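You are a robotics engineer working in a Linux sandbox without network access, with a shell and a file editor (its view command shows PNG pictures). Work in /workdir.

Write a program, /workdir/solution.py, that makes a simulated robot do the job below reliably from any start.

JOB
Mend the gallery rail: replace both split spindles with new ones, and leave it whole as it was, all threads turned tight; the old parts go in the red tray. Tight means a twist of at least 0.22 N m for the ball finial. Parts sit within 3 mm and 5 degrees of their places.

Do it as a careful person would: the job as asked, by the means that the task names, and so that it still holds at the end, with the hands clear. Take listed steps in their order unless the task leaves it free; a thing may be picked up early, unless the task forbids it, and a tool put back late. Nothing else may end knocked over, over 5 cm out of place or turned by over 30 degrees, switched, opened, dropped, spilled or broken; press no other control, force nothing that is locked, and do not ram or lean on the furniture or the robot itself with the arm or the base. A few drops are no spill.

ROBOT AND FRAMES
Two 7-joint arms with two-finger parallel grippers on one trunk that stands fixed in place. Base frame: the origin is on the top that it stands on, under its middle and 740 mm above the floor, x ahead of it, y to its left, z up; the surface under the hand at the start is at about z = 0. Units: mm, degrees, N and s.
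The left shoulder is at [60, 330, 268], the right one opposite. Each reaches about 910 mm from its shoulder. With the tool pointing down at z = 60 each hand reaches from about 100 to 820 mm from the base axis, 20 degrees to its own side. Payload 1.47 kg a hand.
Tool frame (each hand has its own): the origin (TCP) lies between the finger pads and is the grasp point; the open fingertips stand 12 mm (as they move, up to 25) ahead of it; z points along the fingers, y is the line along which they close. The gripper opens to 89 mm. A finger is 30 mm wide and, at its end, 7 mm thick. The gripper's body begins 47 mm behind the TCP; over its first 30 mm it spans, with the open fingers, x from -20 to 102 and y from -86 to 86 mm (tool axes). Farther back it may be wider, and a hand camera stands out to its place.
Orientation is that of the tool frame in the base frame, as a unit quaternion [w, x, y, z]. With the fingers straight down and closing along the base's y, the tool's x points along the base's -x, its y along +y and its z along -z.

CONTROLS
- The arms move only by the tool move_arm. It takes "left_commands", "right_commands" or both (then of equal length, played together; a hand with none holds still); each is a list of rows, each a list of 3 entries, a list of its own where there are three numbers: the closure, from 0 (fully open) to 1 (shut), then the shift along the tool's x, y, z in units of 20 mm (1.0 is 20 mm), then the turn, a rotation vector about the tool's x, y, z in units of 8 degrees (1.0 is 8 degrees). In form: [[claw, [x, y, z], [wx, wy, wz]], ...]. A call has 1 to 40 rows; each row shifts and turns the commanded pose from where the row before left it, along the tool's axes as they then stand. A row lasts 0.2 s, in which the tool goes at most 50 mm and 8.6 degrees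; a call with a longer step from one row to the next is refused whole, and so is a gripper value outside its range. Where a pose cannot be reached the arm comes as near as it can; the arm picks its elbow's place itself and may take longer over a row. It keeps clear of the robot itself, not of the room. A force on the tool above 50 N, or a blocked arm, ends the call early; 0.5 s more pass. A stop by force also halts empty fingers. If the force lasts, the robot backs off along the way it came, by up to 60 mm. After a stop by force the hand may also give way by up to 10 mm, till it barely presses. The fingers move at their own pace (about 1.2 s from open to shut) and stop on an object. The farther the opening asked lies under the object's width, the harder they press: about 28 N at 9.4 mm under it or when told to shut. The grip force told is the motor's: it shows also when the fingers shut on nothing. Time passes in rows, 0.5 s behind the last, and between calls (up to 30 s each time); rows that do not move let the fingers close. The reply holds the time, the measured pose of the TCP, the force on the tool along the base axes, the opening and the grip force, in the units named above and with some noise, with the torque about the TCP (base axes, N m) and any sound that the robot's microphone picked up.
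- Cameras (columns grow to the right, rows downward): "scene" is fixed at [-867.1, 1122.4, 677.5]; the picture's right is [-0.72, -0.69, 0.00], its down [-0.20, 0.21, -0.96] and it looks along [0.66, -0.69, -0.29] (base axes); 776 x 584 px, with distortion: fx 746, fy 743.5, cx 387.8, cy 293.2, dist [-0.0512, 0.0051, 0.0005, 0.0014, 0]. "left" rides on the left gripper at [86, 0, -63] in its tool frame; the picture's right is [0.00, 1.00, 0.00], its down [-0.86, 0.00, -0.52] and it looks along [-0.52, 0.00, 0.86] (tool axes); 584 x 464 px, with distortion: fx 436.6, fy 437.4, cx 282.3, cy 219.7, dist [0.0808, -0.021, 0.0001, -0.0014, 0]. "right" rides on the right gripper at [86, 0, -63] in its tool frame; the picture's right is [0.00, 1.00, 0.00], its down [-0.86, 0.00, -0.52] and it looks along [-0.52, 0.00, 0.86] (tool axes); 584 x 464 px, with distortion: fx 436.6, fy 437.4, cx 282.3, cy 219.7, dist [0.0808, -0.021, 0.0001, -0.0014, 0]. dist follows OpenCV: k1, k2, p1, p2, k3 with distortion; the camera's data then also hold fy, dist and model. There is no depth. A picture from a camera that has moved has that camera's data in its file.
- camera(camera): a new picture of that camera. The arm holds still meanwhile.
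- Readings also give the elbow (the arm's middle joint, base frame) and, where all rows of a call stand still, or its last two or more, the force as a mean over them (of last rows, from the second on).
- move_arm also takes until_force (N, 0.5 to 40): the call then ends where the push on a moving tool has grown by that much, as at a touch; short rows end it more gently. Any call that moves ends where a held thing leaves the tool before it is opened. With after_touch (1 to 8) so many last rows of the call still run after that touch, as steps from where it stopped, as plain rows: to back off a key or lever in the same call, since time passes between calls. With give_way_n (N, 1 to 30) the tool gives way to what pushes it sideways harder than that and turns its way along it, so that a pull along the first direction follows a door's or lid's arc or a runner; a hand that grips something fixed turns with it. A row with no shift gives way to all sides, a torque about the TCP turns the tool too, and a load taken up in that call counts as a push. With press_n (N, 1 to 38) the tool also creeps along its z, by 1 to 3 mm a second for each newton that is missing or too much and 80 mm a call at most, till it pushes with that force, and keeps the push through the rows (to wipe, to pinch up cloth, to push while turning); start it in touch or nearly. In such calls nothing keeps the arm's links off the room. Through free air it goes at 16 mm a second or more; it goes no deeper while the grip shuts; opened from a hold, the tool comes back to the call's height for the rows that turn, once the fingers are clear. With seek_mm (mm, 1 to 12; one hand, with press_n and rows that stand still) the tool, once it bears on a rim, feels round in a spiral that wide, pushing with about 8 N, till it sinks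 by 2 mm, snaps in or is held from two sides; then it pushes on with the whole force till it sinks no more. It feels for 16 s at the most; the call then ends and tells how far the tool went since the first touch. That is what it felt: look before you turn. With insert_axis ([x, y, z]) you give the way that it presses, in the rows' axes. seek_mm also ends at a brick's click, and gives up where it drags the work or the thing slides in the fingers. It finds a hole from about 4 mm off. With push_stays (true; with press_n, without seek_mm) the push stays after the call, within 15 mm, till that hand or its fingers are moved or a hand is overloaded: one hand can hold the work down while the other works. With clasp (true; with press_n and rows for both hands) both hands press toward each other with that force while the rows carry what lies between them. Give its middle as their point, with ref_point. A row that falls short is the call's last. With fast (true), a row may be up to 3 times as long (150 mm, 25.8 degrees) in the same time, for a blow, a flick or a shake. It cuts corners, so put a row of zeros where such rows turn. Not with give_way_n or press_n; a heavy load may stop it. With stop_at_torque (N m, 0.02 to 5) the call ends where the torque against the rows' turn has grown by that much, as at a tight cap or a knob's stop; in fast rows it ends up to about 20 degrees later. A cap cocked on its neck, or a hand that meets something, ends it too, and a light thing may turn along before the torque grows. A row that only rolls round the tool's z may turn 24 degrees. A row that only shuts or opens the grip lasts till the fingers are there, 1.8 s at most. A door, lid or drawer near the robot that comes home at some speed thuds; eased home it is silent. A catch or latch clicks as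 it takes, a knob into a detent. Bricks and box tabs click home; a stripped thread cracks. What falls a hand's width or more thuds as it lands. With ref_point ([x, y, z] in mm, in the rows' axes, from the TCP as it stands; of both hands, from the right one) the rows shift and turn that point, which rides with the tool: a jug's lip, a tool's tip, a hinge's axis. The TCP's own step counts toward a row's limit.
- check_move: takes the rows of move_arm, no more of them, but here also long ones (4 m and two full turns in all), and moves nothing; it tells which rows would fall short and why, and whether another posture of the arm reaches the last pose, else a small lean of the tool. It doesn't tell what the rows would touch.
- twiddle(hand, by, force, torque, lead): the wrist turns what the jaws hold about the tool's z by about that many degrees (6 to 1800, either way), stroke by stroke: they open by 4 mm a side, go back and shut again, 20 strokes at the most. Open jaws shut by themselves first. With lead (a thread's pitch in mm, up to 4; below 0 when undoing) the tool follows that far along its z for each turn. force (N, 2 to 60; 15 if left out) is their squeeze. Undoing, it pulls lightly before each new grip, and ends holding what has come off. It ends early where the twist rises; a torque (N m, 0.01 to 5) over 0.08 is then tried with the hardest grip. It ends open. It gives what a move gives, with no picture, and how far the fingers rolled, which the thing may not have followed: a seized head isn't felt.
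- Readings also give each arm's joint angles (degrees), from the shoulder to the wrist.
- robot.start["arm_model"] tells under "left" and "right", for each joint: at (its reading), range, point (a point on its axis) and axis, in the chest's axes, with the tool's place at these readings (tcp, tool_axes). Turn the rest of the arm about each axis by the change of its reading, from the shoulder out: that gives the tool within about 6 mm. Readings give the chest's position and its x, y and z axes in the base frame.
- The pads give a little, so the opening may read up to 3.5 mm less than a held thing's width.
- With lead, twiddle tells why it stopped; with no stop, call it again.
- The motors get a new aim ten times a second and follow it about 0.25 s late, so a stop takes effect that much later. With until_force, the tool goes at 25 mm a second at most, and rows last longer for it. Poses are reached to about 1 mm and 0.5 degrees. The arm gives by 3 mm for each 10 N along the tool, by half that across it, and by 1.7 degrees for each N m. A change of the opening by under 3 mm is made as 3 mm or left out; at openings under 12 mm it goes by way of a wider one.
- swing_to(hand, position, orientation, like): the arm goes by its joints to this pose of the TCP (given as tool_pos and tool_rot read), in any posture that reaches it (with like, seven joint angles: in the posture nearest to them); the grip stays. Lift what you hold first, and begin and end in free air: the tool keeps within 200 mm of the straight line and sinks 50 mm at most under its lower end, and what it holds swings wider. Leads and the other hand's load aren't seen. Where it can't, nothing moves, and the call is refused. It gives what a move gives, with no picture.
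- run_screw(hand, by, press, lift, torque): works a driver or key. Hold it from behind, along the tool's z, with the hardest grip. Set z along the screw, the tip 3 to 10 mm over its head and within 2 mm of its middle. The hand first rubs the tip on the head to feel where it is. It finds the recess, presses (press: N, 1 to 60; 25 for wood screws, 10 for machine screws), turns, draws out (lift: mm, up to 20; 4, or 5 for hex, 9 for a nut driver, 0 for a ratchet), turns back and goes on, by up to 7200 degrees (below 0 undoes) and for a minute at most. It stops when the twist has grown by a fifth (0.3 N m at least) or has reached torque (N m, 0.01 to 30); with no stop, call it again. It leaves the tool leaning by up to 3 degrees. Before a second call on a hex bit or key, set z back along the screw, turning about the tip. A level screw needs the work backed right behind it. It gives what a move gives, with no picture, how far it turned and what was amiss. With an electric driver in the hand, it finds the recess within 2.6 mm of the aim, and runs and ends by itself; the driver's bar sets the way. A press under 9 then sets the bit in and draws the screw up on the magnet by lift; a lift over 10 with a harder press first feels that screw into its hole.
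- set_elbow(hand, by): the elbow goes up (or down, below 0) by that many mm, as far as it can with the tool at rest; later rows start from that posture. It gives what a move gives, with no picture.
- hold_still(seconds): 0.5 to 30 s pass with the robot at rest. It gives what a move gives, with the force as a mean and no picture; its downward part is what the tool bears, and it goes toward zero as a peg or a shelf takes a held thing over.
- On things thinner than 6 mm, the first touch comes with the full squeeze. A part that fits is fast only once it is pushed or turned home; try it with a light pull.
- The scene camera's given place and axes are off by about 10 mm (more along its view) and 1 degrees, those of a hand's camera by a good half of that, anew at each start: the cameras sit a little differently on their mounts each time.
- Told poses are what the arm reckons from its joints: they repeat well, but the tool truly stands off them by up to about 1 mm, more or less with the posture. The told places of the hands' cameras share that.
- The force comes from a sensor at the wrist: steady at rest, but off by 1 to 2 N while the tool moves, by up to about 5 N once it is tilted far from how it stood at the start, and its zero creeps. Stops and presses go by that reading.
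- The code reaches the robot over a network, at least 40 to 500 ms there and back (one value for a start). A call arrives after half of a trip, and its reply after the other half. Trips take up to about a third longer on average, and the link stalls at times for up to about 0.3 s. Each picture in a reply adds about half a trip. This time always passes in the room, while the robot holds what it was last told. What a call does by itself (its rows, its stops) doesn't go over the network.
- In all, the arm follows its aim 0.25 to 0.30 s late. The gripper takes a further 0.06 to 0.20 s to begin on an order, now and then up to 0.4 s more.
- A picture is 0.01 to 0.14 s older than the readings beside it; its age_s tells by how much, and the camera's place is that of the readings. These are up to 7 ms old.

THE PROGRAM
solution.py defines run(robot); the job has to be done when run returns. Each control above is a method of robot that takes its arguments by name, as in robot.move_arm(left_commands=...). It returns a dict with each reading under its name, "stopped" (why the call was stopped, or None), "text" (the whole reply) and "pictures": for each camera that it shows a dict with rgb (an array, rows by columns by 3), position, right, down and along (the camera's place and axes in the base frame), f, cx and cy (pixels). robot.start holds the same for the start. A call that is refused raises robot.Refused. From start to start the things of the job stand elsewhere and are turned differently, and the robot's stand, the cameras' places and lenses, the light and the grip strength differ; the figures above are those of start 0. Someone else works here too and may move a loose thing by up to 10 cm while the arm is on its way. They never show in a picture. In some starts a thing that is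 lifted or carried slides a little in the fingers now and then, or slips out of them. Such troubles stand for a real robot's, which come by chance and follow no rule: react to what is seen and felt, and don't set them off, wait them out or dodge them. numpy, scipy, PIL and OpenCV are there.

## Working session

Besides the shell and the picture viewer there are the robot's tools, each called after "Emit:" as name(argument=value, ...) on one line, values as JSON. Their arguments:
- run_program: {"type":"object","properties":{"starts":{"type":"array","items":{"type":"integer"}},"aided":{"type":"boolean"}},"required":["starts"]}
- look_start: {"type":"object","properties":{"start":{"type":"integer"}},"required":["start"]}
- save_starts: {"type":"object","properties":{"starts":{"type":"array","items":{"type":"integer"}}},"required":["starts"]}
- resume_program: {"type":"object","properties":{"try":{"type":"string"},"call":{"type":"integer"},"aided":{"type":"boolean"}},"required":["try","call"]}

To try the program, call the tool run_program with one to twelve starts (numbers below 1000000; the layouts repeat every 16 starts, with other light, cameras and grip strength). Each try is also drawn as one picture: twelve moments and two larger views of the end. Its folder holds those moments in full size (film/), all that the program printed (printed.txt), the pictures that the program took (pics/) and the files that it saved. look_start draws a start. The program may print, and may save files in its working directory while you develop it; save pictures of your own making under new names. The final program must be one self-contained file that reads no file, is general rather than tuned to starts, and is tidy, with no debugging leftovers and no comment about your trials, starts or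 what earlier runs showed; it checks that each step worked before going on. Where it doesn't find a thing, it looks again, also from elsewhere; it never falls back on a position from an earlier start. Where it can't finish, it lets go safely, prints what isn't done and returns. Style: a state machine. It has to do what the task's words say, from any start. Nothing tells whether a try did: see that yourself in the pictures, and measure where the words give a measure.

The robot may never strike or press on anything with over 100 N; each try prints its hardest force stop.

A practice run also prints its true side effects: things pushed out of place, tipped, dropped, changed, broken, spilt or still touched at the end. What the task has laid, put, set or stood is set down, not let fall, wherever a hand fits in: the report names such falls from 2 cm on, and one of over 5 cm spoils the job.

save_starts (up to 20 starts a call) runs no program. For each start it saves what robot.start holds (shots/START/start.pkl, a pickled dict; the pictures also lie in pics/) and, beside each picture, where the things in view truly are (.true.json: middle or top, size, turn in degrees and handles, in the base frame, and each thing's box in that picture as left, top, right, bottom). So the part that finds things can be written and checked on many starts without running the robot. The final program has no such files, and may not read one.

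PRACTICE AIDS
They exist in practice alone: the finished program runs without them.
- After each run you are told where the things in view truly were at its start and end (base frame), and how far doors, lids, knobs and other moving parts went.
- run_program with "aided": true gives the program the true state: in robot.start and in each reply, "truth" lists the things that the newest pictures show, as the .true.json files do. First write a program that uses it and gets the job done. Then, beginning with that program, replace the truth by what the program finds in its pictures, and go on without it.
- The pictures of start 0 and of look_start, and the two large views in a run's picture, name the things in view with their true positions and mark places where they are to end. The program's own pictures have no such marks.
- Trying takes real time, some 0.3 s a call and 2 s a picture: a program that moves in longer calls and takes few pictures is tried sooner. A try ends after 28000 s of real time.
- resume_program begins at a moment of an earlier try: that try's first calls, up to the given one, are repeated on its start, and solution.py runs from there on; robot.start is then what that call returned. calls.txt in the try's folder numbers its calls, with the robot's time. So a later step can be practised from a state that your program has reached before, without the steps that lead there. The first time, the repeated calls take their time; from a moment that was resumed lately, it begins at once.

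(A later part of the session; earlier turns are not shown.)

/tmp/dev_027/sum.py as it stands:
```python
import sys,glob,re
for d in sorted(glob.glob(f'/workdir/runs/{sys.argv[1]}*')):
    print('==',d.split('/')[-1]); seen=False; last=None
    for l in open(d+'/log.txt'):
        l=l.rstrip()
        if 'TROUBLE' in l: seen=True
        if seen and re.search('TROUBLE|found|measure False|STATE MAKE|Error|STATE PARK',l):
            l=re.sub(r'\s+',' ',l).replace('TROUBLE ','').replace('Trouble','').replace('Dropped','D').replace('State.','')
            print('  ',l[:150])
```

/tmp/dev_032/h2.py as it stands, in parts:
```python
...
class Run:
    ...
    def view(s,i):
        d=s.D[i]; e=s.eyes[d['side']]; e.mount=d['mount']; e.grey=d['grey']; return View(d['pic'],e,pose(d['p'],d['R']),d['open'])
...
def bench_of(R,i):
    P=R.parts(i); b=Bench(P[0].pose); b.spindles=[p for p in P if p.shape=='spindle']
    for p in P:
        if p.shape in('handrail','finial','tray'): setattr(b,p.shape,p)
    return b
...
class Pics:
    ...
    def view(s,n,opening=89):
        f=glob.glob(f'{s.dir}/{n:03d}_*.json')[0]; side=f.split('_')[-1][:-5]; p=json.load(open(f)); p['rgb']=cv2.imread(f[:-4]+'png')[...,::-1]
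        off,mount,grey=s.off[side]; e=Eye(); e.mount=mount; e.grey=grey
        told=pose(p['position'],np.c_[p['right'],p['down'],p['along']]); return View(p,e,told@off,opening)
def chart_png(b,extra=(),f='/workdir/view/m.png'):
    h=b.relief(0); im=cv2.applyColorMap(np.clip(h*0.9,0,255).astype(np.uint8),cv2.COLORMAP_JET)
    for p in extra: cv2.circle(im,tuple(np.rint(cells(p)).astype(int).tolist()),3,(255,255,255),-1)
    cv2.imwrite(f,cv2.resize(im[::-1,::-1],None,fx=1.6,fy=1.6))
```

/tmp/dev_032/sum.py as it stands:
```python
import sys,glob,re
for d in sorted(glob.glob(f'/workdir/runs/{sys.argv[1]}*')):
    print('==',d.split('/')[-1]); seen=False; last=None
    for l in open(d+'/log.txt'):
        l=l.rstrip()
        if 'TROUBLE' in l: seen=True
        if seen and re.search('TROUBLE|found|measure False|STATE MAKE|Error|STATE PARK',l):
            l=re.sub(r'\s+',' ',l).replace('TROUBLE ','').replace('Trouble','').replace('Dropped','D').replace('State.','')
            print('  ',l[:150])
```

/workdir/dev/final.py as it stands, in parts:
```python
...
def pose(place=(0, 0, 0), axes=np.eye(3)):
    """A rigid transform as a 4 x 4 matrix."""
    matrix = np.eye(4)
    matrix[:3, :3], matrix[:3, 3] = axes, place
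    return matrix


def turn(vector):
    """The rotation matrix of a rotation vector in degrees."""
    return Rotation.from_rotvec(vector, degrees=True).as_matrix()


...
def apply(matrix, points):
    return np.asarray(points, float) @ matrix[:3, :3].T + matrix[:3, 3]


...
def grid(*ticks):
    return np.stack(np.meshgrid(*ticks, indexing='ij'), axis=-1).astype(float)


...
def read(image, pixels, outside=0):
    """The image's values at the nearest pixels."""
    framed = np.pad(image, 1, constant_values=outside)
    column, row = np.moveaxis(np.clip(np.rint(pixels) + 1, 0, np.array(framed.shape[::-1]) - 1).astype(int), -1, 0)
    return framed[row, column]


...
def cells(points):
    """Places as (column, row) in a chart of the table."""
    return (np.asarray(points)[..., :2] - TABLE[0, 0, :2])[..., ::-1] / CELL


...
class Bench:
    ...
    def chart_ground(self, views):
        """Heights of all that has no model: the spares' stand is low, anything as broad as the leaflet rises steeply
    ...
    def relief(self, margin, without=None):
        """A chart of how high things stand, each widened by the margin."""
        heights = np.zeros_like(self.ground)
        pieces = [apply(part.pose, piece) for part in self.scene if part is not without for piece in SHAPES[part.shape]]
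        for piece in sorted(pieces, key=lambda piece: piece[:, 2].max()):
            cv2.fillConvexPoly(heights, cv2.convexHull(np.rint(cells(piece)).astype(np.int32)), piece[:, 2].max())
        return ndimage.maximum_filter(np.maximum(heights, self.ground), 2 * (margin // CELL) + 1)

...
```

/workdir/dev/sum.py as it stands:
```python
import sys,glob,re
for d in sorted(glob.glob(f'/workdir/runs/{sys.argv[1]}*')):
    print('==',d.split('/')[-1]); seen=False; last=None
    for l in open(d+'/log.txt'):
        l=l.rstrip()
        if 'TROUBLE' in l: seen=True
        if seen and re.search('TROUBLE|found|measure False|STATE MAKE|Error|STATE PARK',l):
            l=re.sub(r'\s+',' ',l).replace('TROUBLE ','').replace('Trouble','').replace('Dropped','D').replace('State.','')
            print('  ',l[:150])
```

```bash
cd /workdir && cat dev/g19.py; cat dev/h2.py; cat dev/p_find.py
```

```text
exec(open('/workdir/dev/h2.py').read())
ims=[]
for d in sorted(glob.glob('/workdir/runs/02[6-9]*')+glob.glob('/workdir/runs/031*'))[int(sys.argv[1])::2]:
    R=Run(d.split('/')[-1]); i=[k for k,e in enumerate(R.D) if e['tag']=='CHOOSE'][0]; b=bench_of(R,i)
    idx=[k for k,e in enumerate(R.D[:i]) if not e['parts']][-10:]
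    for k in idx:
        m=[e for e in R.D[:i] if e['side']==R.D[k]['side']][-1]; R.D[k]['mount']=m['mount']
    views=[R.view(k) for k in idx]; b.chart_ground(views)
    t=[t for e in R.D for t in (e['truth'] or []) if 'leaf' in t['name']]
    if not t: continue
    t=t[0]; F=pose([*t['centre'][:2],0],turn((t['yaw']+90)*Z))
    u=grid(np.linspace(0,1,30),np.linspace(-210,210,60)).reshape(-1,2); face=apply(F,np.c_[-96.5+145*u[:,0],u[:,1],265*u[:,0]])
    under=[(face[:,2]-read(b.relief(m),cells(face),999)).max() for m in (0,4,14)]
    mid=np.abs(u[:,1])<150; over=np.median((read(b.relief(0),cells(face))-face[:,2])[mid&(u[:,0]<0.2)])
    s={tn:[p.round().tolist() for p in sightings(views,tn,b.scene,b.ground<80)] for tn in ('new','split','dark')}
    print(d[-8:],len(idx),t['yaw'],np.round(under),round(over),{k:v for k,v in s.items() if v})
import pickle,time,glob,sys,os
for f in ['p_geom','p_parts','p_vision','p_find','p_arm','p_bench']: exec(open(f'/workdir/dev/{f}.py').read())
exec(open('/workdir/dev/h.py').read().split("def truth")[1].join(['def truth','']))
np.set_printoptions(precision=2,suppress=True,linewidth=170)
class Run:
    def __init__(s,name): s.D=pickle.load(open(f'/workdir/runs/{name}/data.pkl','rb')); s.eyes={'left':Eye(),'right':Eye()}
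    def view(s,i):
        d=s.D[i]; e=s.eyes[d['side']]; e.mount=d['mount']; e.grey=d['grey']; return View(d['pic'],e,pose(d['p'],d['R']),d['open'])
    def parts(s,i): return [Part(*p) for p in s.D[i]['parts']]
exec(open('/workdir/dev/p_job.py').read())
def bench_of(R,i):
    P=R.parts(i); b=Bench(P[0].pose); b.spindles=[p for p in P if p.shape=='spindle']
    for p in P:
        if p.shape in('handrail','finial','tray'): setattr(b,p.shape,p)
    return b
def fake_job(b,side='left'):
    j=Job.__new__(Job); a=Arm.__new__(Arm); a.side=side; a.sign=1 if side=='left' else -1; a.yaw=0; a.held=None; a.opening=38; a.aim=pose([300,0,300],facing(0)); a.reaches=lambda *t:True
    j.arm=a; j.bench=b; return j
import json
class Pics:
    """views from a clean run's pics, with eyes from a logged run of the same start"""
    def __init__(s,name,logged):
        s.dir=f'/workdir/runs/{name}/pics'; s.R=Run(logged); s.off={}
        for i,d in enumerate(s.R.D):
            v=s.R.view(i) if i>len(s.R.D)-40 or i<30 else None
            if v is not None: s.off[d['side']]=(inverse(v.told)@v.tool, d['mount'].copy(), d['grey'])
    def view(s,n,opening=89):
        f=glob.glob(f'{s.dir}/{n:03d}_*.json')[0]; side=f.split('_')[-1][:-5]; p=json.load(open(f)); p['rgb']=cv2.imread(f[:-4]+'png')[...,::-1]
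        off,mount,grey=s.off[side]; e=Eye(); e.mount=mount; e.grey=grey
        told=pose(p['position'],np.c_[p['right'],p['down'],p['along']]); return View(p,e,told@off,opening)
def chart_png(b,extra=(),f='/workdir/view/m.png'):
    h=b.relief(0); im=cv2.applyColorMap(np.clip(h*0.9,0,255).astype(np.uint8),cv2.COLORMAP_JET)
    for p in extra: cv2.circle(im,tuple(np.rint(cells(p)).astype(int).tolist()),3,(255,255,255),-1)
    cv2.imwrite(f,cv2.resize(im[::-1,::-1],None,fx=1.6,fy=1.6))


# ---------------------------------------------------------------- finding things

CELL = 2
TABLE = grid(np.arange(0, 760, CELL), np.arange(-700, 700, CELL), [0])[:, :, 0]


def cells(points):
    """Places as (column, row) in a chart of the table."""
    return (np.asarray(points)[..., :2] - TABLE[0, 0, :2])[..., ::-1] / CELL


def verdicts(view, tint, scene):
    """Per pixel: 1 where something not in the scene shows the tint, -1 where plainly nothing does, else 0."""
    layers, drawn = view.draw(scene)
    alike = [layer for part, (layer, _) in drawn.items() if part.tint == tint]
    tall = [layer for part, (layer, _) in drawn.items() if part.shape not in ('base', 'fence', 'tray')]
    explained, hidden = (ndimage.binary_dilation(np.isin(layers, some + [BLIND]), iterations=4)
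                         for some in (alike, alike + tall))
    if tint == 'grey':
        shown = (unlikeness(cv2.blur(view.tint, (5, 5)), tint) < 0.025) & (np.abs(view.shade + 0.1) < 0.4)
    else:
        shown = (unlikeness(view.tint, tint) < 0.05) & (view.shade > -1.3)
    return np.where(ndimage.binary_opening(shown, np.ones((4, 4))) & ~explained, 1, hidden - 1).astype(np.int8)


def votes(views, points, tint, scene=()):
    """For each point, the number of pictures for and against its having the tint."""
    said = np.array([read(verdicts(view, tint, scene), view.project(points)[0]) for view in views])
    return np.sum(said > 0, axis=0), np.sum(said < 0, axis=0)


def clumps(mask, points, least):
    """The points of each connected clump of at least so many, the largest first."""
    labels = ndimage.label(mask)[0]
    sizes = np.bincount(labels.ravel())
    return [points[labels == label] for label in np.argsort(-sizes) if label and sizes[label] >= least]


def patches(views, tint, height, scene=(), least=100):
    """Where the pictures show the tint, taken to lie at the given height."""
    yes, no = votes(views, TABLE + height * Z, tint, scene)
    return clumps(ndimage.binary_closing((yes > 0) & (yes >= no), iterations=3), TABLE + height * Z, least)


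def sightings(views, tint, scene, within):
    """Places over the chart's marked cells where something outside the scene shows the tint, the likeliest first."""
    space = TABLE[::3, ::3, None] + np.arange(8, 190, 8)[:, None] * Z
    yes, no = votes(views, space, tint, scene)
    shown = (yes > 0) & (no == 0) & within[::3, ::3, None]
    clouds = clumps(shown & (yes > 1), space, 12) + clumps(shown & (space[..., 2] < 20), space, 12)
    return [np.median(cloud, axis=0) for cloud in clouds]


def flat_pose(patch):
    """The pose on the table and the size of the rectangle round a patch, with y along its length."""
    middle, size, angle = cv2.minAreaRect(patch[:, :2].astype(np.float32))
    return pose([*middle, 0], turn(Z * wrap(angle + 90 * (size[0] > size[1]), 0, 180))), np.sort(size)


def guesses(shape, cloud):
    """Poses in which the shape might fill a cloud of points."""
    middle = cloud.mean(axis=0)
    long = np.linalg.svd(cloud - middle, full_matrices=False)[2][0]
    if shape == 'handrail':
        reach = (cloud - middle) @ long
        middle += long * (reach.min() + reach.max()) / 2
        flat = axes_along(long, Z) @ np.c_[Y, Z, X]
        return [pose(middle, flat @ turn(Y * roll)) @ pose(-10 * Z) for roll in (0, 90, -90)]
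    if shape == 'finial':
        lying = [turn(Z * angle) @ X for angle in range(0, 360, 30)]
        return [pose(middle, axes_along(axis, ASKEW)) @ pose(-24 * Z) for axis in [Z] + lying]
    return [pose(middle, axes_along(axis, ASKEW)) @ pose(-up * Z) for axis in (long, -long) for up in (50, 60)]


def centre_on_hole(view, handrail):
    """Slides the handrail's pose along itself onto the hole in its top, if that shows."""
    top = handrail.pose @ pose(20 * Z)
    hole = find_hole(view, top, (4, 40))
    if hole is not None and apply(inverse(top), view.camera[:3, 3])[2] > 0:
        handrail.pose = handrail.pose @ pose(hole[1] * Y)


def centre_on_ends(views, handrail, scene):
    """Slides the handrail's pose along itself to the stretch that has its tint, if that is clearly elsewhere."""
    along = np.arange(-400, 401, 2)
    yes, no = votes(views, apply(handrail.pose, np.outer(along, Y) + 10 * Z), handrail.tint, scene)
    shift = along[np.argmax(np.convolve(yes - no, np.ones(191), 'same') - np.abs(along) / 4)]
    if abs(shift) > 6:
        handrail.pose = handrail.pose @ pose(shift * Y)


def tell_faces(views, handrail):
    """Turns the handrail's pose over if it shows the other face: only the underside has holes for the spindles."""
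    sights = [apply(inverse(handrail.pose), view.camera[:3, 3]) for view in views]
    view, sight = max(zip(views, sights), key=lambda entry: abs(entry[1][2]) / length(entry[1]))
    face = handrail.pose @ pose(20 * Z * (sight[2] > 0))
    holes = sum(find_hole(view, face @ pose(slot * Y), (5, 25), least=0.12) is not None for slot in SLOTS)
    if (holes > 2) == (sight[2] > 0):
        handrail.pose = handrail.pose @ pose(20 * Z, turn(180 * Y))


def locate(views, shape, tint, near, scene, seats=()):
    """Carves out what has the tint round a place, and fits the shape to it. Returns the parts found."""
    half, step, roll = (230, 4, 0) if shape == 'handrail' else (110, 3, 12)
    ticks = np.arange(-half, half, step)
    space = grid(near[0] + ticks, near[1] + ticks, np.arange(1, 190, step))
    yes, no = votes(views, space, tint, scene)
    found = []
    for cloud in clumps((yes >= 2) & (no == 0), np.concatenate([space, yes[..., None]], axis=-1), 6000 / step ** 3)[:3]:
        cloud, seen_by_all = cloud[:, :3], cloud[:, 3] == len(views)
        tried = [Part(shape, tint, where) for where in seats]
        tried = [part for part in tried if length(cloud - part.middle, axis=1).min() < 20]
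        for layer in (cloud, cloud[seen_by_all], cloud[cloud[:, 2] < 24]):
            tried += [Part(shape, tint, where) for where in guesses(shape, layer)] if len(layer) > 50 else []
        support = [fit(views, [part], (8, 8, 8, 12, roll, 12), [*scene, *found], (14, 10, 7, 5, 3, 2, 2))
                   * (part.lowest > -5) for part in tried]
        if max(support) > 0.6:
            found.append(tried[np.argmax(support)])
            if shape == 'handrail':
                tell_faces(views, found[-1])
    return found
```

```bash
cd /workdir && cat dev/p_vision.py; python dev/sum.py 040_start9
```

```text
# ---------------------------------------------------------------- vision

BLIND = 255  # the layer of pixels that are outside the picture or behind the fingers


class Eye:
    """What is learnt about a hand camera: how it truly sits, and how it shows grey."""

    def __init__(self):
        self.mount, self.grey = np.eye(4), None


def commonest(tints):
    """The middle of the densest cluster of tints."""
    middle = np.median(tints, axis=0)
    for width in np.geomspace(0.04, 0.01, 12):
        middle = np.average(tints, axis=0, weights=np.exp(-0.5 * (length(tints - middle, axis=1) / width) ** 2))
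    return middle


class View:
    """One undistorted picture of a hand camera."""

    def __init__(self, picture, eye, tool, opening):
        self.eye, self.tool = eye, tool
        self.focal, self.centre = np.array([picture['f'], picture['fy']]), np.array([picture['cx'], picture['cy']])
        lens = np.array([[self.focal[0], 0, self.centre[0]], [0, self.focal[1], self.centre[1]], [0, 0, 1]])
        self.told = pose(picture['position'], np.c_[picture['right'], picture['down'], picture['along']])
        raw = np.dstack([picture['rgb'], np.ones(picture['rgb'].shape[:2])]).astype(np.float32)
        flat = cv2.undistort(raw, lens, np.array(picture['dist']))
        self.rgb = cv2.GaussianBlur(flat[..., :3], (0, 0), 0.7)
        logs = np.log(self.rgb + 4)
        tint = logs[..., :2] - logs[..., 1:]
        if eye.grey is None:
            eye.grey = commonest(cv2.blur(tint, (5, 5))[logs.mean(axis=2) > np.median(logs) - 0.5])
        self.tint, self.shade = tint - eye.grey, logs.mean(axis=2) - np.median(logs)
        self.blind = (flat[..., 3] < 0.99).astype(np.uint8)
        if opening is not None:
            tip = fingertips(opening) + 2
            section = [(-2, tip), (11, tip), (-2, -30), (38, -30)]
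            finger = np.array([(x, opening / 2 + y, z) for x in (-16, 16) for y, z in section])
            self.paint(self.blind, [finger, finger * [1, -1, 1]], tool, 1)
        self.blind = cv2.dilate(self.blind, np.ones((5, 5), np.uint8), borderValue=1)

    @property
    def camera(self):
        return self.told @ self.eye.mount

    def project(self, points, where=np.eye(4)):
        """Pixels and depths of points that are given in the frame `where`."""
        local = apply(inverse(self.camera) @ where, points)
        return local[..., :2] / np.maximum(local[..., 2:], 1) * self.focal + self.centre, local[..., 2]

    def paint(self, canvas, pieces, where, value):
        """Fills the outlines of convex pieces; returns each one's corners, in space and in the picture."""
        outlines = []
        for piece in pieces:
            pixels, depth = self.project(piece, where)
            if depth.min() > 15:
                order = cv2.convexHull(pixels.astype(np.float32), returnPoints=False)[:, 0]
                cv2.fillConvexPoly(canvas, np.rint(pixels[order] * 16).astype(np.int32), value, shift=4)
                outlines.append((piece[order], pixels[order]))
        return outlines

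    def draw(self, parts):
        """Paints the parts from back to front. Returns the layer that shows in each pixel (0 for none),
        and for each part its layer and outlines."""
        layers, drawn = np.zeros(self.blind.shape, np.uint8), {}
        order = sorted(parts, key=lambda part: length(part.place - self.camera[:3, 3]) / -100 + part.place[2])
        for layer, part in enumerate(order, 1):
            drawn[part] = layer, self.paint(layers, part.showing, part.pose, layer)
        layers[self.blind > 0] = BLIND
        return layers, drawn


def read(image, pixels, outside=0):
    """The image's values at the nearest pixels."""
    framed = np.pad(image, 1, constant_values=outside)
    column, row = np.moveaxis(np.clip(np.rint(pixels) + 1, 0, np.array(framed.shape[::-1]) - 1).astype(int), -1, 0)
    return framed[row, column]


def unlikeness(tints, name):
    """How far measured tints lie from a named one."""
    first, last = np.array(TINTS[name], np.float32)
    share = np.clip((tints - first) @ (last - first) / length(last - first) ** 2, 0, 1)
    return length(tints - first - share[..., None] * (last - first), axis=-1)


def outline_points(layers, layer, outlines, gap=3.0):
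    """Points on a part's visible outline: in its own frame, in the picture, and their outward normals."""
    found = [np.zeros((0, 7))]
    for corners, pixels in outlines:
        closed = np.c_[corners, pixels][np.r_[:len(pixels), 0]]
        sides = np.diff(closed, axis=0)
        sizes = length(sides[:, 3:], axis=1)
        ends = np.cumsum(sizes)
        marks = np.arange(gap / 2, ends[-1], gap)
        side = np.searchsorted(ends, marks)
        share = 1 - (ends[side] - marks) / sizes[side]
        normals = sides[side][:, [4, 3]] * [1, -1] / sizes[side, None]
        found.append(np.c_[closed[side] + share[:, None] * sides[side], normals])
    found = np.vstack(found)
    across = read(layers, found[:, None, 3:5] + np.array([-1.5, 1.3, 3.5])[:, None] * found[:, None, 5:], BLIND)
    free = (across[:, 0] == layer) & (across[:, 1:] < layer).all(axis=1)
    return found[free, :3], found[free, 5:]


def find_edges(view, pixels, normals, tint, reach):
    """Along each normal, the offset of the best edge that has the given tint inside, and its weight."""
    steps = np.arange(-reach - 4, reach + 5)
    lines = pixels[:, None] + steps[:, None] * normals[:, None]
    rgb, tints, shade = (cv2.remap(image, lines.astype(np.float32), None, cv2.INTER_LINEAR)
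                         for image in (view.rgb, view.tint, view.shade))
    colours = ndimage.uniform_filter1d(np.dstack([tints, 0.35 * shade]), 3, axis=1)
    inside, outside = colours[:, 2:-6], colours[:, 6:-2]
    slope = length(rgb[:, 2:] - rgb[:, :-2], axis=2)
    before, at, after = slope[:, 2:-4], slope[:, 3:-3], slope[:, 4:-2]
    own, other = (np.exp(-(unlikeness(side[..., :2], tint) / 0.09) ** 2) for side in (inside, outside))
    score = np.minimum(length(inside - outside, axis=2) / 0.15, 1) * np.sqrt(own) * np.clip(0.5 + own - other, 0, 1)
    score *= (at >= before) & (at > after) & (read(view.blind, lines, 1)[:, 4:-4] == 0)
    best = np.arange(len(pixels)), np.argmax(score * np.exp(-0.5 * (steps[4:-4] / reach) ** 2), axis=1)
    fine = 0.5 * (before[best] - after[best]) / np.minimum(before[best] - 2 * at[best] + after[best], -1e-3)
    return steps[4:-4][best[1]] + np.clip(fine, -0.5, 0.5), score[best]


def fit(views, parts, spread, scene=(), reaches=(8, 5, 3, 2), about=None, mount_spread=(0,) * 6):
    """Moves the parts as one, about the first one's frame, until their outlines lie on the pictures' edges.
    `spread` tells how far each of the six motions is expected to go, `mount_spread` the same for the camera
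    on its hand. Returns the share of the outlines that the pictures bear out."""
    frame, eye = parts[0].pose if about is None else about, views[0].eye
    within, mount = [inverse(frame) @ part.pose for part in parts], eye.mount
    scale = np.r_[spread, mount_spread].astype(float)
    free = np.eye(12)[:, scale > 0] * scale[:, None]

    def arrange(values):
        motion = free @ values
        moved = frame @ nudge(motion[:6])
        for part, own in zip(parts, within):
            part.pose = moved @ own
        eye.mount = mount @ nudge(motion[6:])
        return moved

    def misses(values):
        moved = arrange(values)
        return np.concatenate([np.sum((view.project(points, moved)[0] - targets) * normals, axis=1)
                               for view, points, normals, targets in matches])

    values = np.zeros(free.shape[1])
    for reach in reaches:
        matches, weights = [], []
        for view in views:
            layers, drawn = view.draw({*parts, *scene})
            for part, own in zip(parts, within):
                points, normals = outline_points(layers, *drawn[part])
                if len(points):
                    pixels = view.project(points, part.pose)[0]
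                    offsets, scores = find_edges(view, pixels, normals, part.tint, reach)
                    matches.append((view, apply(own, points), normals, pixels + offsets[:, None] * normals))
                    weights.append(scores)
        if not matches:
            return 0.0
        weights = np.concatenate(weights)
        for _ in range(4):
            miss = misses(values)
            slopes = np.array([misses(values + 1e-3 * step) - miss for step in np.eye(len(values))]).T / 1e-3
            trust = weights / (1 + (miss / (0.3 * reach)) ** 2) / (0.8 * reach) ** 2
            stiffness = slopes.T @ (trust[:, None] * slopes) + np.eye(len(values))
            values -= np.linalg.solve(stiffness, slopes.T @ (trust * miss) + values)
        miss = misses(values)
    return float(np.mean((weights > 0.15) & (np.abs(miss) < 1.5)))


def cover(views, part, scene):
    """The share of the part's visible face that has its tint."""
    agree = []
    for view in views:
        layers, drawn = view.draw({part, *scene})
        face = ndimage.binary_erosion(layers == drawn[part][0], iterations=2) & (view.shade > -1.2)
        agree.append(unlikeness(view.tint[face], part.tint) < 0.06)
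    return np.concatenate(agree).sum() / max(sum(map(len, agree)), 50)


def find_hole(view, face, span, least=0.35, radius=4.4, step=0.25):
    """The middle of a dark hole within `span` (x, y) of the origin of a flat face, in its frame, or None."""
    ticks = [np.arange(-half - 7, half + 7, step) for half in span]
    points = grid(*ticks, [0])[:, :, 0]
    pixels = view.project(points, face)[0].astype(np.float32)
    shade = cv2.remap(view.shade, pixels, None, cv2.INTER_LINEAR)
    rim = length(grid(*[np.arange(-7, 7.01, step)] * 2), axis=-1) - radius
    outer, inner = (np.exp(-((rim - side) / 0.5) ** 2) for side in (0.7, -0.7))
    contrast = cv2.filter2D(shade, -1, outer / outer.sum() - inner / inner.sum())
    contrast[ndimage.maximum_filter(read(view.blind, pixels, 1), int(12 / step)) > 0] = 0
    contrast[np.any(np.abs(points[..., :2]) > span, axis=-1)] = 0
    return points.reshape(-1, 3)[np.argmax(contrast)] if contrast.max() > least else None
== 040_start9
   [348] D('(injected) finial at [310. 163. 188.]')
   [418] found [444. 224. 24.] ['finial/new mid=[438.2 225.1 15.6] lean=90.0 ERR=[-1.8 1.1 -0.4] t90']
   [453] STATE PARK ('handrail', 'dark') PARK
   [459] D('(injected) handrail at [363. 106. 56.]')
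   [530] found [366. 104. 24.] ['handrail/dark mid=[355.3 104.7 9.4] lean=0.2 ERR=[-1.7 0.7 -0.6] t0']
   [714] D('(injected) new at [272. 212. 130.]')
   [778] found [330. 182. 24.] ['spindle/new mid=[318.6 183.2 11.2] lean=92.5 ERR=[-1.4 1.2 0.2] t92']
   [787] STATE MAKE_ROOM ('spindle', 'new') SEAT_SPINDLE
   [808] STATE PARK ('handrail', 'dark') PARK
   [808] ('there is no free place for the handrail')
   [812] STATE PARK ('handrail', 'dark') SEARCH
   [812] ('there is no free place for the handrail')
   [814] STATE PARK ('handrail', 'dark') SEARCH
   [814] ('there is no free place for the handrail')
   [818] STATE PARK ('handrail', 'dark') SEARCH
   [818] ('there is no free place for the handrail')
   [821] STATE PARK ('handrail', 'dark') SEARCH
   [821] ('there is no free place for the handrail')
   [824] STATE PARK ('handrail', 'dark') SEARCH
   [824] ('there is no free place for the handrail')
   [827] STATE PARK ('handrail', 'dark') SEARCH
   [827] ('there is no free place for the handrail')
   [830] STATE PARK ('handrail', 'dark') SEARCH
   [830] ('there is no free place for the handrail')
```

```bash
cd /workdir && cat > dev/g21.py <<'E'
exec(open('/workdir/dev/h2.py').read())
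def last_chart(name,t):
    R=Run(name); i=max(k for k,e in enumerate(R.D) if e['t']<=t)
    s=max(k for k,e in enumerate(R.D[:i]) if e['tag']=='SEARCH')
    idx=[]
    while R.D[s]['tag']=='SEARCH': idx.append(s); s-=1
    idx=[k for k in idx[::-1] if R.D[k]['p'][2]>340][:10]
    b=bench_of(R,i); views=[R.view(k) for k in idx]; b.chart_ground(views)
    return R,i,b,views,idx
if __name__=='__main__':
  ims=[]
  for name,t in (('040_start1',938),('040_start16',507),('040_start9',808)):
    R,i,b,views,idx=last_chart(name,t); print(name,idx)
    tr=[t for e in R.D[:i] for t in (e['truth'] or []) if 'leaf' in t['name']][-1]
    F=pose([*tr['centre'][:2],0],turn((tr['yaw']+90)*Z))
    u=grid(np.linspace(0,1,30),np.linspace(-210,210,60)).reshape(-1,2); face=apply(F,np.c_[-96.5+145*u[:,0],u[:,1],265*u[:,0]])
    d=face[:,2]-read(b.relief(0),cells(face),999); print(d.max(), face[np.argmax(d)]); print(d.reshape(30,60)[::3,[0,1,2,5,15,30,45,54,57,58,59]].round())
    chart_png(b,apply(F,[[-96.5,-210,0],[-96.5,210,0],[48,210,0],[48,-210,0]])); ims.append(cv2.imread('view/m.png'))
  cv2.imwrite('view/m.png',cv2.resize(np.vstack(ims),None,fx=0.75,fy=0.75))
E
python dev/g21.py
```

```text
040_start1 [95, 96, 97, 98, 99, 100, 101, 102, 103, 104]
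265.0 [592.03 -92.89 265.  ]
[[  0.   0.   0.   0.  -4.   0.   0.   0.   0. -24. -24.]
 [ -3.  -3.  -3.  -8.  -8.  -8.  -8.  -8.  27.  27.  27.]
 [ -7.  -7. -11. -11. -16. -11. -16. -16. -16. -16.  55.]
 [-10. -15. -15. -19. -23. -23. -23. -23. -28. -28.  82.]
 [-18. -18. -18. -22. -31. -31. -27. -31. -31. -31. 110.]
 [-21. -26. -26. -30. -39. -43. -43. -39. -43. -39. 137.]
 [-29. -29. -29. -34. -47. -51. -47. -47. -47. -47. -51.]
 [-33. -37. -37. -41. -50. -59. -59. -55. -59. -59. 192.]
 [-40. -40. -40. -45. -58. -61. -61. -61. -61. -61. -61.]
 [-33. -33. -33. -33. -33. -33. -33. -33. -33. -33. 247.]]
040_start16 [42, 43, 44, 45, 46, 47, 48, 49, 50, 51]
265.00000000000006 [ 529.54 -129.6   265.  ]
[[  0.   0.   0.   0.   0.   0.   0.   0. -23. -22.   0.]
 [-12. -12. -17. -12. -12. -12.  -8.  -3.  27.  27.  27.]
 [-24. -29. -24. -24. -24. -24. -16. -11.  -2.  55.  55.]
 [-41. -37. -37. -37. -45. -37. -37. -15.  -6.  -1.  82.]
 [-53. -49. -53. -58. -58. -53. -49. -18.  -9.  -9.  -5.]
 [-65. -70. -70. -70. -70. -70. -52. -26. -17. -13. 137.]
 [-82. -82. -82. -82. -86. -78. -56. -29. -20. -16. 164.]
 [-88. -88. -88. -88. -88. -88. -63. -37. -24. -24. 192.]
 [-61. -61. -61. -61. -61. -61. -61. -40. -31. -27. 219.]
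 [-33. -33. -33. -33. -33. -33. -33. -33. -33. -33. 247.]]
040_start9 [80, 81, 82, 83, 84, 85, 86, 87, 88, 89]
255.8620689655172 [ 538.48 -393.16  255.86]
[[   0.  -24.    0.    0.    0.    0.    0.    0.  -24.    0.    0.]
 [   3.    1.    1.  -12.  -17.  -25.  -17.  -30.  -25.  -34.   27.]
 [  55.    2.   -2.  -16.  -46.  -42.  -42.  -42.  -51.  -55.  -51.]
 [   3.   -1.   -6.  -23.  -72.  -67.  -72.  -63.  -72.  -72.  -67.]
 [  -0.   -5.   -9.  -27.  -75.  -93.  -97.  -93.  -93.  -93.  -88.]
 [ 137.   -8.  -17.  -30.  -79. -114. -118. -118. -118. -114. -114.]
 [ 164.  -16.  -20.  -34.  -82. -116. -116. -116. -116. -116. -116.]
 [ 192.  192.  -24.  -37.  -85.  -88.  -88.  -88.  -88.  -88.  192.]
 [ 219.  -23.  -27.  -40.  -61.  -61.  -61.  -61.  -61.  -61.  -61.]
 [ 247.  -26.  -30.  -33.  -33.  -33.  -33.  -33.  -33.  -33.  -33.]]
```

View /workdir/view/m.png

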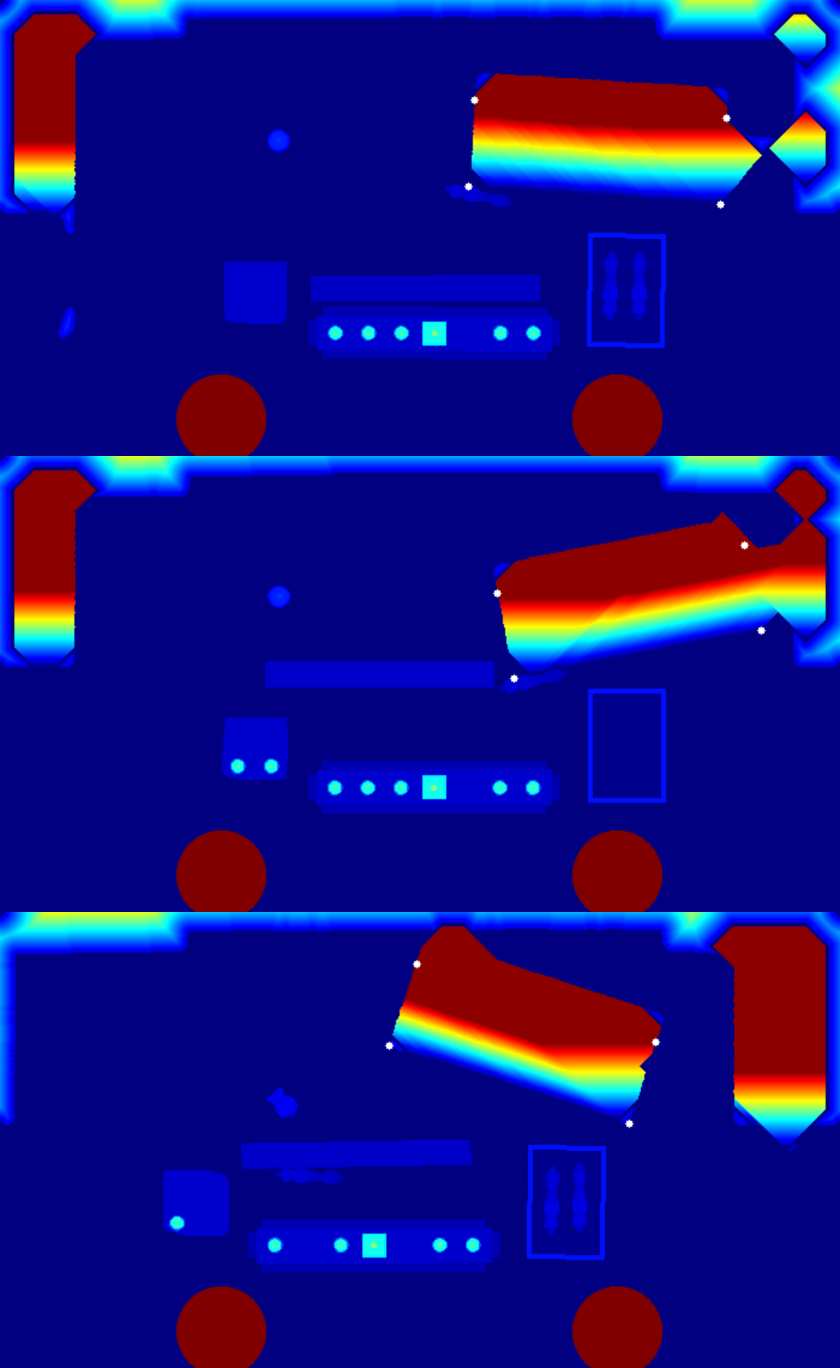

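```bash
cd /workdir && python dev/sum.py 040_start14; python dev/sum.py 040_start1 | head -40; grep -n -B12 -A6 "does not get a view" runs/040_start14/log.txt | cut -c1-260
```

```text
== 040_start14
   [587] D('(injected) new at [204. 186. 105.]')
   [655] found [204. 185. 64.] ['spindle/new mid=[203.9 186.4 66.9] lean=0.1 ERR=[-1.1 1.4 -0.1] t0']
   [690] D('(injected) new at [276. 52. 130.]')
   [757] found [264. 38. 16.] ['spindle/new mid=[262.8 28.5 11.9] lean=92.5 ERR=[-0.2 -0.5 0.9] t92']
   [780] STATE MAKE_ROOM ('spindle', 'new') SEAT_SPINDLE
   [806] D('the spindle had to be raked into the open')
   [878] found [264. 38. 16.] ['spindle/new mid=[262.5 28.7 12.1] lean=92.4 ERR=[-0.5 -0.3 1.1] t92']
   [900] STATE MAKE_ROOM ('spindle', 'new') SEAT_SPINDLE
   [929] D('the spindle had to be raked into the open')
   [1000] found [294. 38. 16.] ['spindle/new mid=[290.8 28.1 11.2] lean=92.7 ERR=[-0.2 -0.9 0.2] t92']
   [1044] STATE PARK ('spindle', 'new') SEAT_SPINDLE
   [1162] D('(injected) handrail at [232. 84. 187.]')
   [1229] found [330. 80. 160.] ['handrail/dark mid=[286.8 103.6 11.3] lean=179.8 ERR=[-1.2 1.6 1.3] t180']
   [1296] STATE PARK ('handrail', 'dark') SEAT_HANDRAIL
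   [1401] D('(injected) finial at [456. 282. 188.]')
   [1467] found [459. 560. 24.] ['finial/new mid=[456.9 572.8 16.4] lean=87.8 ERR=[-1.1 -0.2 0.4] t88']
   [1504] STATE PARK ('finial', 'new') START_FINIAL
   [1521] OutOfSight('the left camera does not get a view of [204. 117. 75.]')
== 040_start1
   [406] D('(injected) handrail at [311. -2. 186.]')
   [479] found [282. -4. 24.] ['handrail/dark mid=[278.6 -10.7 9.7] lean=0.0 ERR=[-0.4 -0.7 -0.3] t0']
   [541] D('(injected) split at [ 308. -352. 150.]')
   [616] found [ 354. -310. 48.] ['spindle/split mid=[ 344.7 -310.3 35.1] lean=59.8 ERR=[ 0.7 -0.3 -0.9] t60']
   [825] D('(injected) new at [281. -80. 129.]')
   [904] found [432. -88. 16.] ['spindle/new mid=[432.4 -98.7 11.4] lean=92.9 ERR=[1.4 0.3 0.4] t92']
   [951] STATE PARK ('spindle', 'new') SEAT_SPINDLE
   [1007] D('the spindle slipped out of the left hand')
   [1085] found [204. -82. 32.] ['spindle/new mid=[202.4 -81.3 32.7] lean=94.0 ERR=[ 1.4 0.7 -0.3] t94']
   [1132] D('the spindle slipped out of the left hand')
   [1205] found [144. -82. 24.] ['spindle/new mid=[138.8 -81.8 21.6] lean=106.8 ERR=[ 0.8 0.2 -0.4] t107']
   [1258] STATE PARK ('spindle', 'new') SEAT_SPINDLE
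   [1307] D('the spindle slipped out of the left hand')
   [1381] found [408. 74. 16.] ['spindle/new mid=[400.7 81.7 11.7] lean=92.6 ERR=[-0.3 -0.3 0.7] t92']
   [1445] STATE MAKE_ROOM ('handrail', 'dark') SEAT_HANDRAIL
   [1476] D('the handrail had to be raked into the open')
   [1550] found [342. -28. 40.] ['handrail/dark mid=[330.4 -23.9 9.2] lean=0.1 ERR=[ 0.4 -12.9 -0.8] t0']
   [1601] D('(injected) handrail at [204. -25. 186.]')
   [1673] found [300. -10. 16.] ['handrail/dark mid=[293.6 -18.8 10.1] lean=0.0 ERR=[-0.4 -0.8 0.1] t0']
== 040_start14
   [587] D('(injected) new at [204. 186. 105.]')
   [655] found [204. 185. 64.] ['spindle/new mid=[203.9 186.4 66.9] lean=0.1 ERR=[-1.1 1.4 -0.1] t0']
   [690] D('(injected) new at [276. 52. 130.]')
   [757] found [264. 38. 16.] ['spindle/new mid=[262.8 28.5 11.9] lean=92.5 ERR=[-0.2 -0.5 0.9] t92']
   [780] STATE MAKE_ROOM ('spindle', 'new') SEAT_SPINDLE
   [806] D('the spindle had to be raked into the open')
   [878] found [264. 38. 16.] ['spindle/new mid=[262.5 28.7 12.1] lean=92.4 ERR=[-0.5 -0.3 1.1] t92']
   [900] STATE MAKE_ROOM ('spindle', 'new') SEAT_SPINDLE
   [929] D('the spindle had to be raked into the open')
   [1000] found [294. 38. 16.] ['spindle/new mid=[290.8 28.1 11.2] lean=92.7 ERR=[-0.2 -0.9 0.2] t92']
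   [1044] STATE PARK ('spindle', 'new') SEAT_SPINDLE
   [1162] D('(injected) handrail at [232. 84. 187.]')
   [1229] found [330. 80. 160.] ['handrail/dark mid=[286.8 103.6 11.3] lean=179.8 ERR=[-1.2 1.6 1.3] t180']
   [1296] STATE PARK ('handrail', 'dark') SEAT_HANDRAIL
   [1401] D('(injected) finial at [456. 282. 188.]')
   [1467] found [459. 560. 24.] ['finial/new mid=[456.9 572.8 16.4] lean=87.8 ERR=[-1.1 -0.2 0.4] t88']
   [1504] STATE PARK ('finial', 'new') START_FINIAL
   [1521] OutOfSight('the left camera does not get a view of [204. 117. 75.]')
== 040_start15
950-[1521]    check left hand would fall short: row 1 (row 1: the arm is stretched; short by 75.0 mm and 0.0 degrees; another posture of the arm reaches the last pose)
951-[1521]    check left hand would fall short: row 1, 2 (row 1: the arm is stretched; short by 113.0 mm and 0.0 degrees; another posture of the arm reaches the last pose)
952-[1521]    check left hand would fall short: row 2, 3 (row 2: the arm is stretched; short by 141.0 mm and 0.0 degrees; another posture of the arm reaches the last pose)
953-[1521]    check left hand would fall short: row 2, 3 (row 2: the arm is stretched; short by 178.0 mm and 0.0 degrees; another posture of the arm reaches the last pose)
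954-[1521]    check left hand would fall short: row 2, 3 (row 2: the arm is stretched; short by 210.0 mm and 0.0 degrees; another posture of the arm reaches the last pose)
955-[1521]    check left hand would fall short: row 1, 2, 3 (row 1: the arm is stretched; short by 21.0 mm and 0.0 degrees; another posture of the arm reaches the last pose)
956-[1521]    check left hand would fall short: row 1, 2 (row 1: the arm is stretched; short by 95.0 mm and 0.0 degrees; another posture of the arm reaches the last pose)
957-[1521]    check left hand would fall short: row 2, 3 (row 2: the arm is stretched; short by 132.0 mm and 0.0 degrees; another posture of the arm reaches the last pose)
958-[1521]    check left hand would fall short: row 2, 3 (row 2: the arm is stretched; short by 169.0 mm and 0.0 degrees; another posture of the arm reaches the last pose)
959-[1521]    check left hand would fall short: row 2, 3 (row 2: the arm is stretched; short by 202.0 mm and 0.0 degrees; another posture of the arm reaches the last pose)
960-[1521]    check left hand would fall short: row 1, 2, 3 (row 1: the arm is stretched; short by 12.0 mm and 0.0 degrees; another posture of the arm reaches the last pose)
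961-[1521]    check left hand would fall short: row 1, 2, 3 (row 1: the arm is stretched; short by 51.0 mm and 0.0 degrees; another posture of the arm reaches the last pose)
962:[1521] TROUBLE OutOfSight('the left camera does not get a view of [204. 117.  75.]')
963-[1521] STATE BACK_OFF ('finial', 'new') State.START_FINIAL
964-[1527]    move l [525.7 265.1  83.9] yaw 180 pitch -58 F [-1.1  0.2  0.4] o 52.9 q4,7 44.0 -172.0  
965-[1529]    move l [525.6 265.8 143.2] yaw 180 pitch -58 F [-1.   0.5  0.1] o 52.9 q4,7 41.0 -171.0  
966-[1530]    move l [524.3 265.6 203.9] yaw -180 pitch -58 F [-0.9  0.5  0.4] o 52.9 q4,7 23.0 -169.0  
967-[1534]    swin l [299.7 430.2 399.8] yaw 0 pitch 0 F [-0.3 -0.7 -0.4] o 52.9 q4,7 122.0 -6.0  
968-[1534] STATE CHOOSE ('finial', 'new') State.START_FINIAL
```

```bash
cd /workdir && grep -B9 "slipped out" runs/040_start1/log.txt | sed 's/  */ /g' | cut -c1-200
```

```text
[997] move l [484.7 117.9 54.3] yaw -89 pitch -32 F [ 0.4 0.5 -0.9] o 18.5 q4,7 137.0 -78.0 {'until_force': 15} 
[997] TRUE turned[485, 76, 36] y-172 t92
[997] STATE SEAT_SPINDLE ('spindle', 'new') State.SEAT_SPINDLE
[999] move l [484.8 116.5 258. ] yaw -90 pitch -32 F [ 0.3 0.4 -1.1] o 18.5 q4,7 126.0 -69.0 
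[999] TRUE turned[485, 75, 239] y-172 t92
[1005] move l [298.6 -80.9 257.2] yaw 0 pitch 60 F [ 0.6 0.7 -0.6] o 18.5 q4,7 75.0 32.0 
[1005] TRUE turned[279, -81, 216] y-165 t1
[1007] move l [298.5 -80.2 138.3] yaw -0 pitch 60 F [ 0.8 0.7 -0.4] o 0.0 q4,7 81.0 22.0 stopped in row 4 (left hand): the held thing left the tool; the commanded pose is now the 
[1007] TRUE turned[202, -85, 36] y-83 t93
[1007] TROUBLE Dropped('the spindle slipped out of the left hand')
--
[1127] move l [158.8 -86.2 47.9] yaw 7 pitch -33 F [ 0.4 0.7 -0.3] o 18.5 q4,7 131.0 143.0 
[1127] look 141
[1127] gauge 0.85 [76.5 1.8 64.2] angle 61.3
[1127] STATE LIFT ('spindle', 'new') State.SEAT_SPINDLE
[1130] move l [159.3 -86.7 73.7] yaw 7 pitch -33 F [ 0.3 0.6 -0.5] o 18.5 q4,7 132.0 138.0 {'until_force': 15} 
[1130] TRUE turned[202, -82, 59] y-85 t94 split [280, -366, 15] y91 t92
[1130] STATE SEAT_SPINDLE ('spindle', 'new') State.SEAT_SPINDLE
[1132] move l [159.5 -86.5 194.7] yaw 7 pitch -33 F [ 0.5 0.5 -0.1] o 0.0 q4,7 129.0 117.0 stopped in row 5 (left hand): the held thing left the tool; the commanded pose is now the 
[1132] TRUE turned[138, -82, 22] y-93 t107
[1132] TROUBLE Dropped('the spindle slipped out of the left hand')
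--
[1300] look 168
[1300] gauge 0.80 [74. -0.3 65.7] angle 60.2
[1300] STATE LIFT ('spindle', 'new') State.SEAT_SPINDLE
[1302] move l [484.2 116. 53.5] yaw -91 pitch -32 F [ 1.1 0.4 -0.7] o 18.5 q4,7 130.0 -31.0 {'until_force': 15} 
[1302] STATE SEAT_SPINDLE ('spindle', 'new') State.SEAT_SPINDLE
[1304] move l [484.6 115.4 260.3] yaw -91 pitch -32 F [ 0.7 0.3 -0.7] o 18.5 q4,7 121.0 -26.0 
[1304] TRUE turned[484, 74, 242] y179 t92 turned[204, -135, 67] y-90 t0 turned[204, -190, 67] y-90 t0 split [281, -319, 15] y89 t92
[1307] move l [414.9 42.3 259.4] yaw -56 pitch 3 F [ 1. 0.7 -1.1] o 0.0 q4,7 109.0 20.0 stopped in row 9 (left hand): the held thing left the tool; the commanded pose is now the heard: thud
[1307] TRUE turned[403, 82, 11] y-150 t92
[1307] TROUBLE Dropped('the spindle slipped out of the left hand')
```

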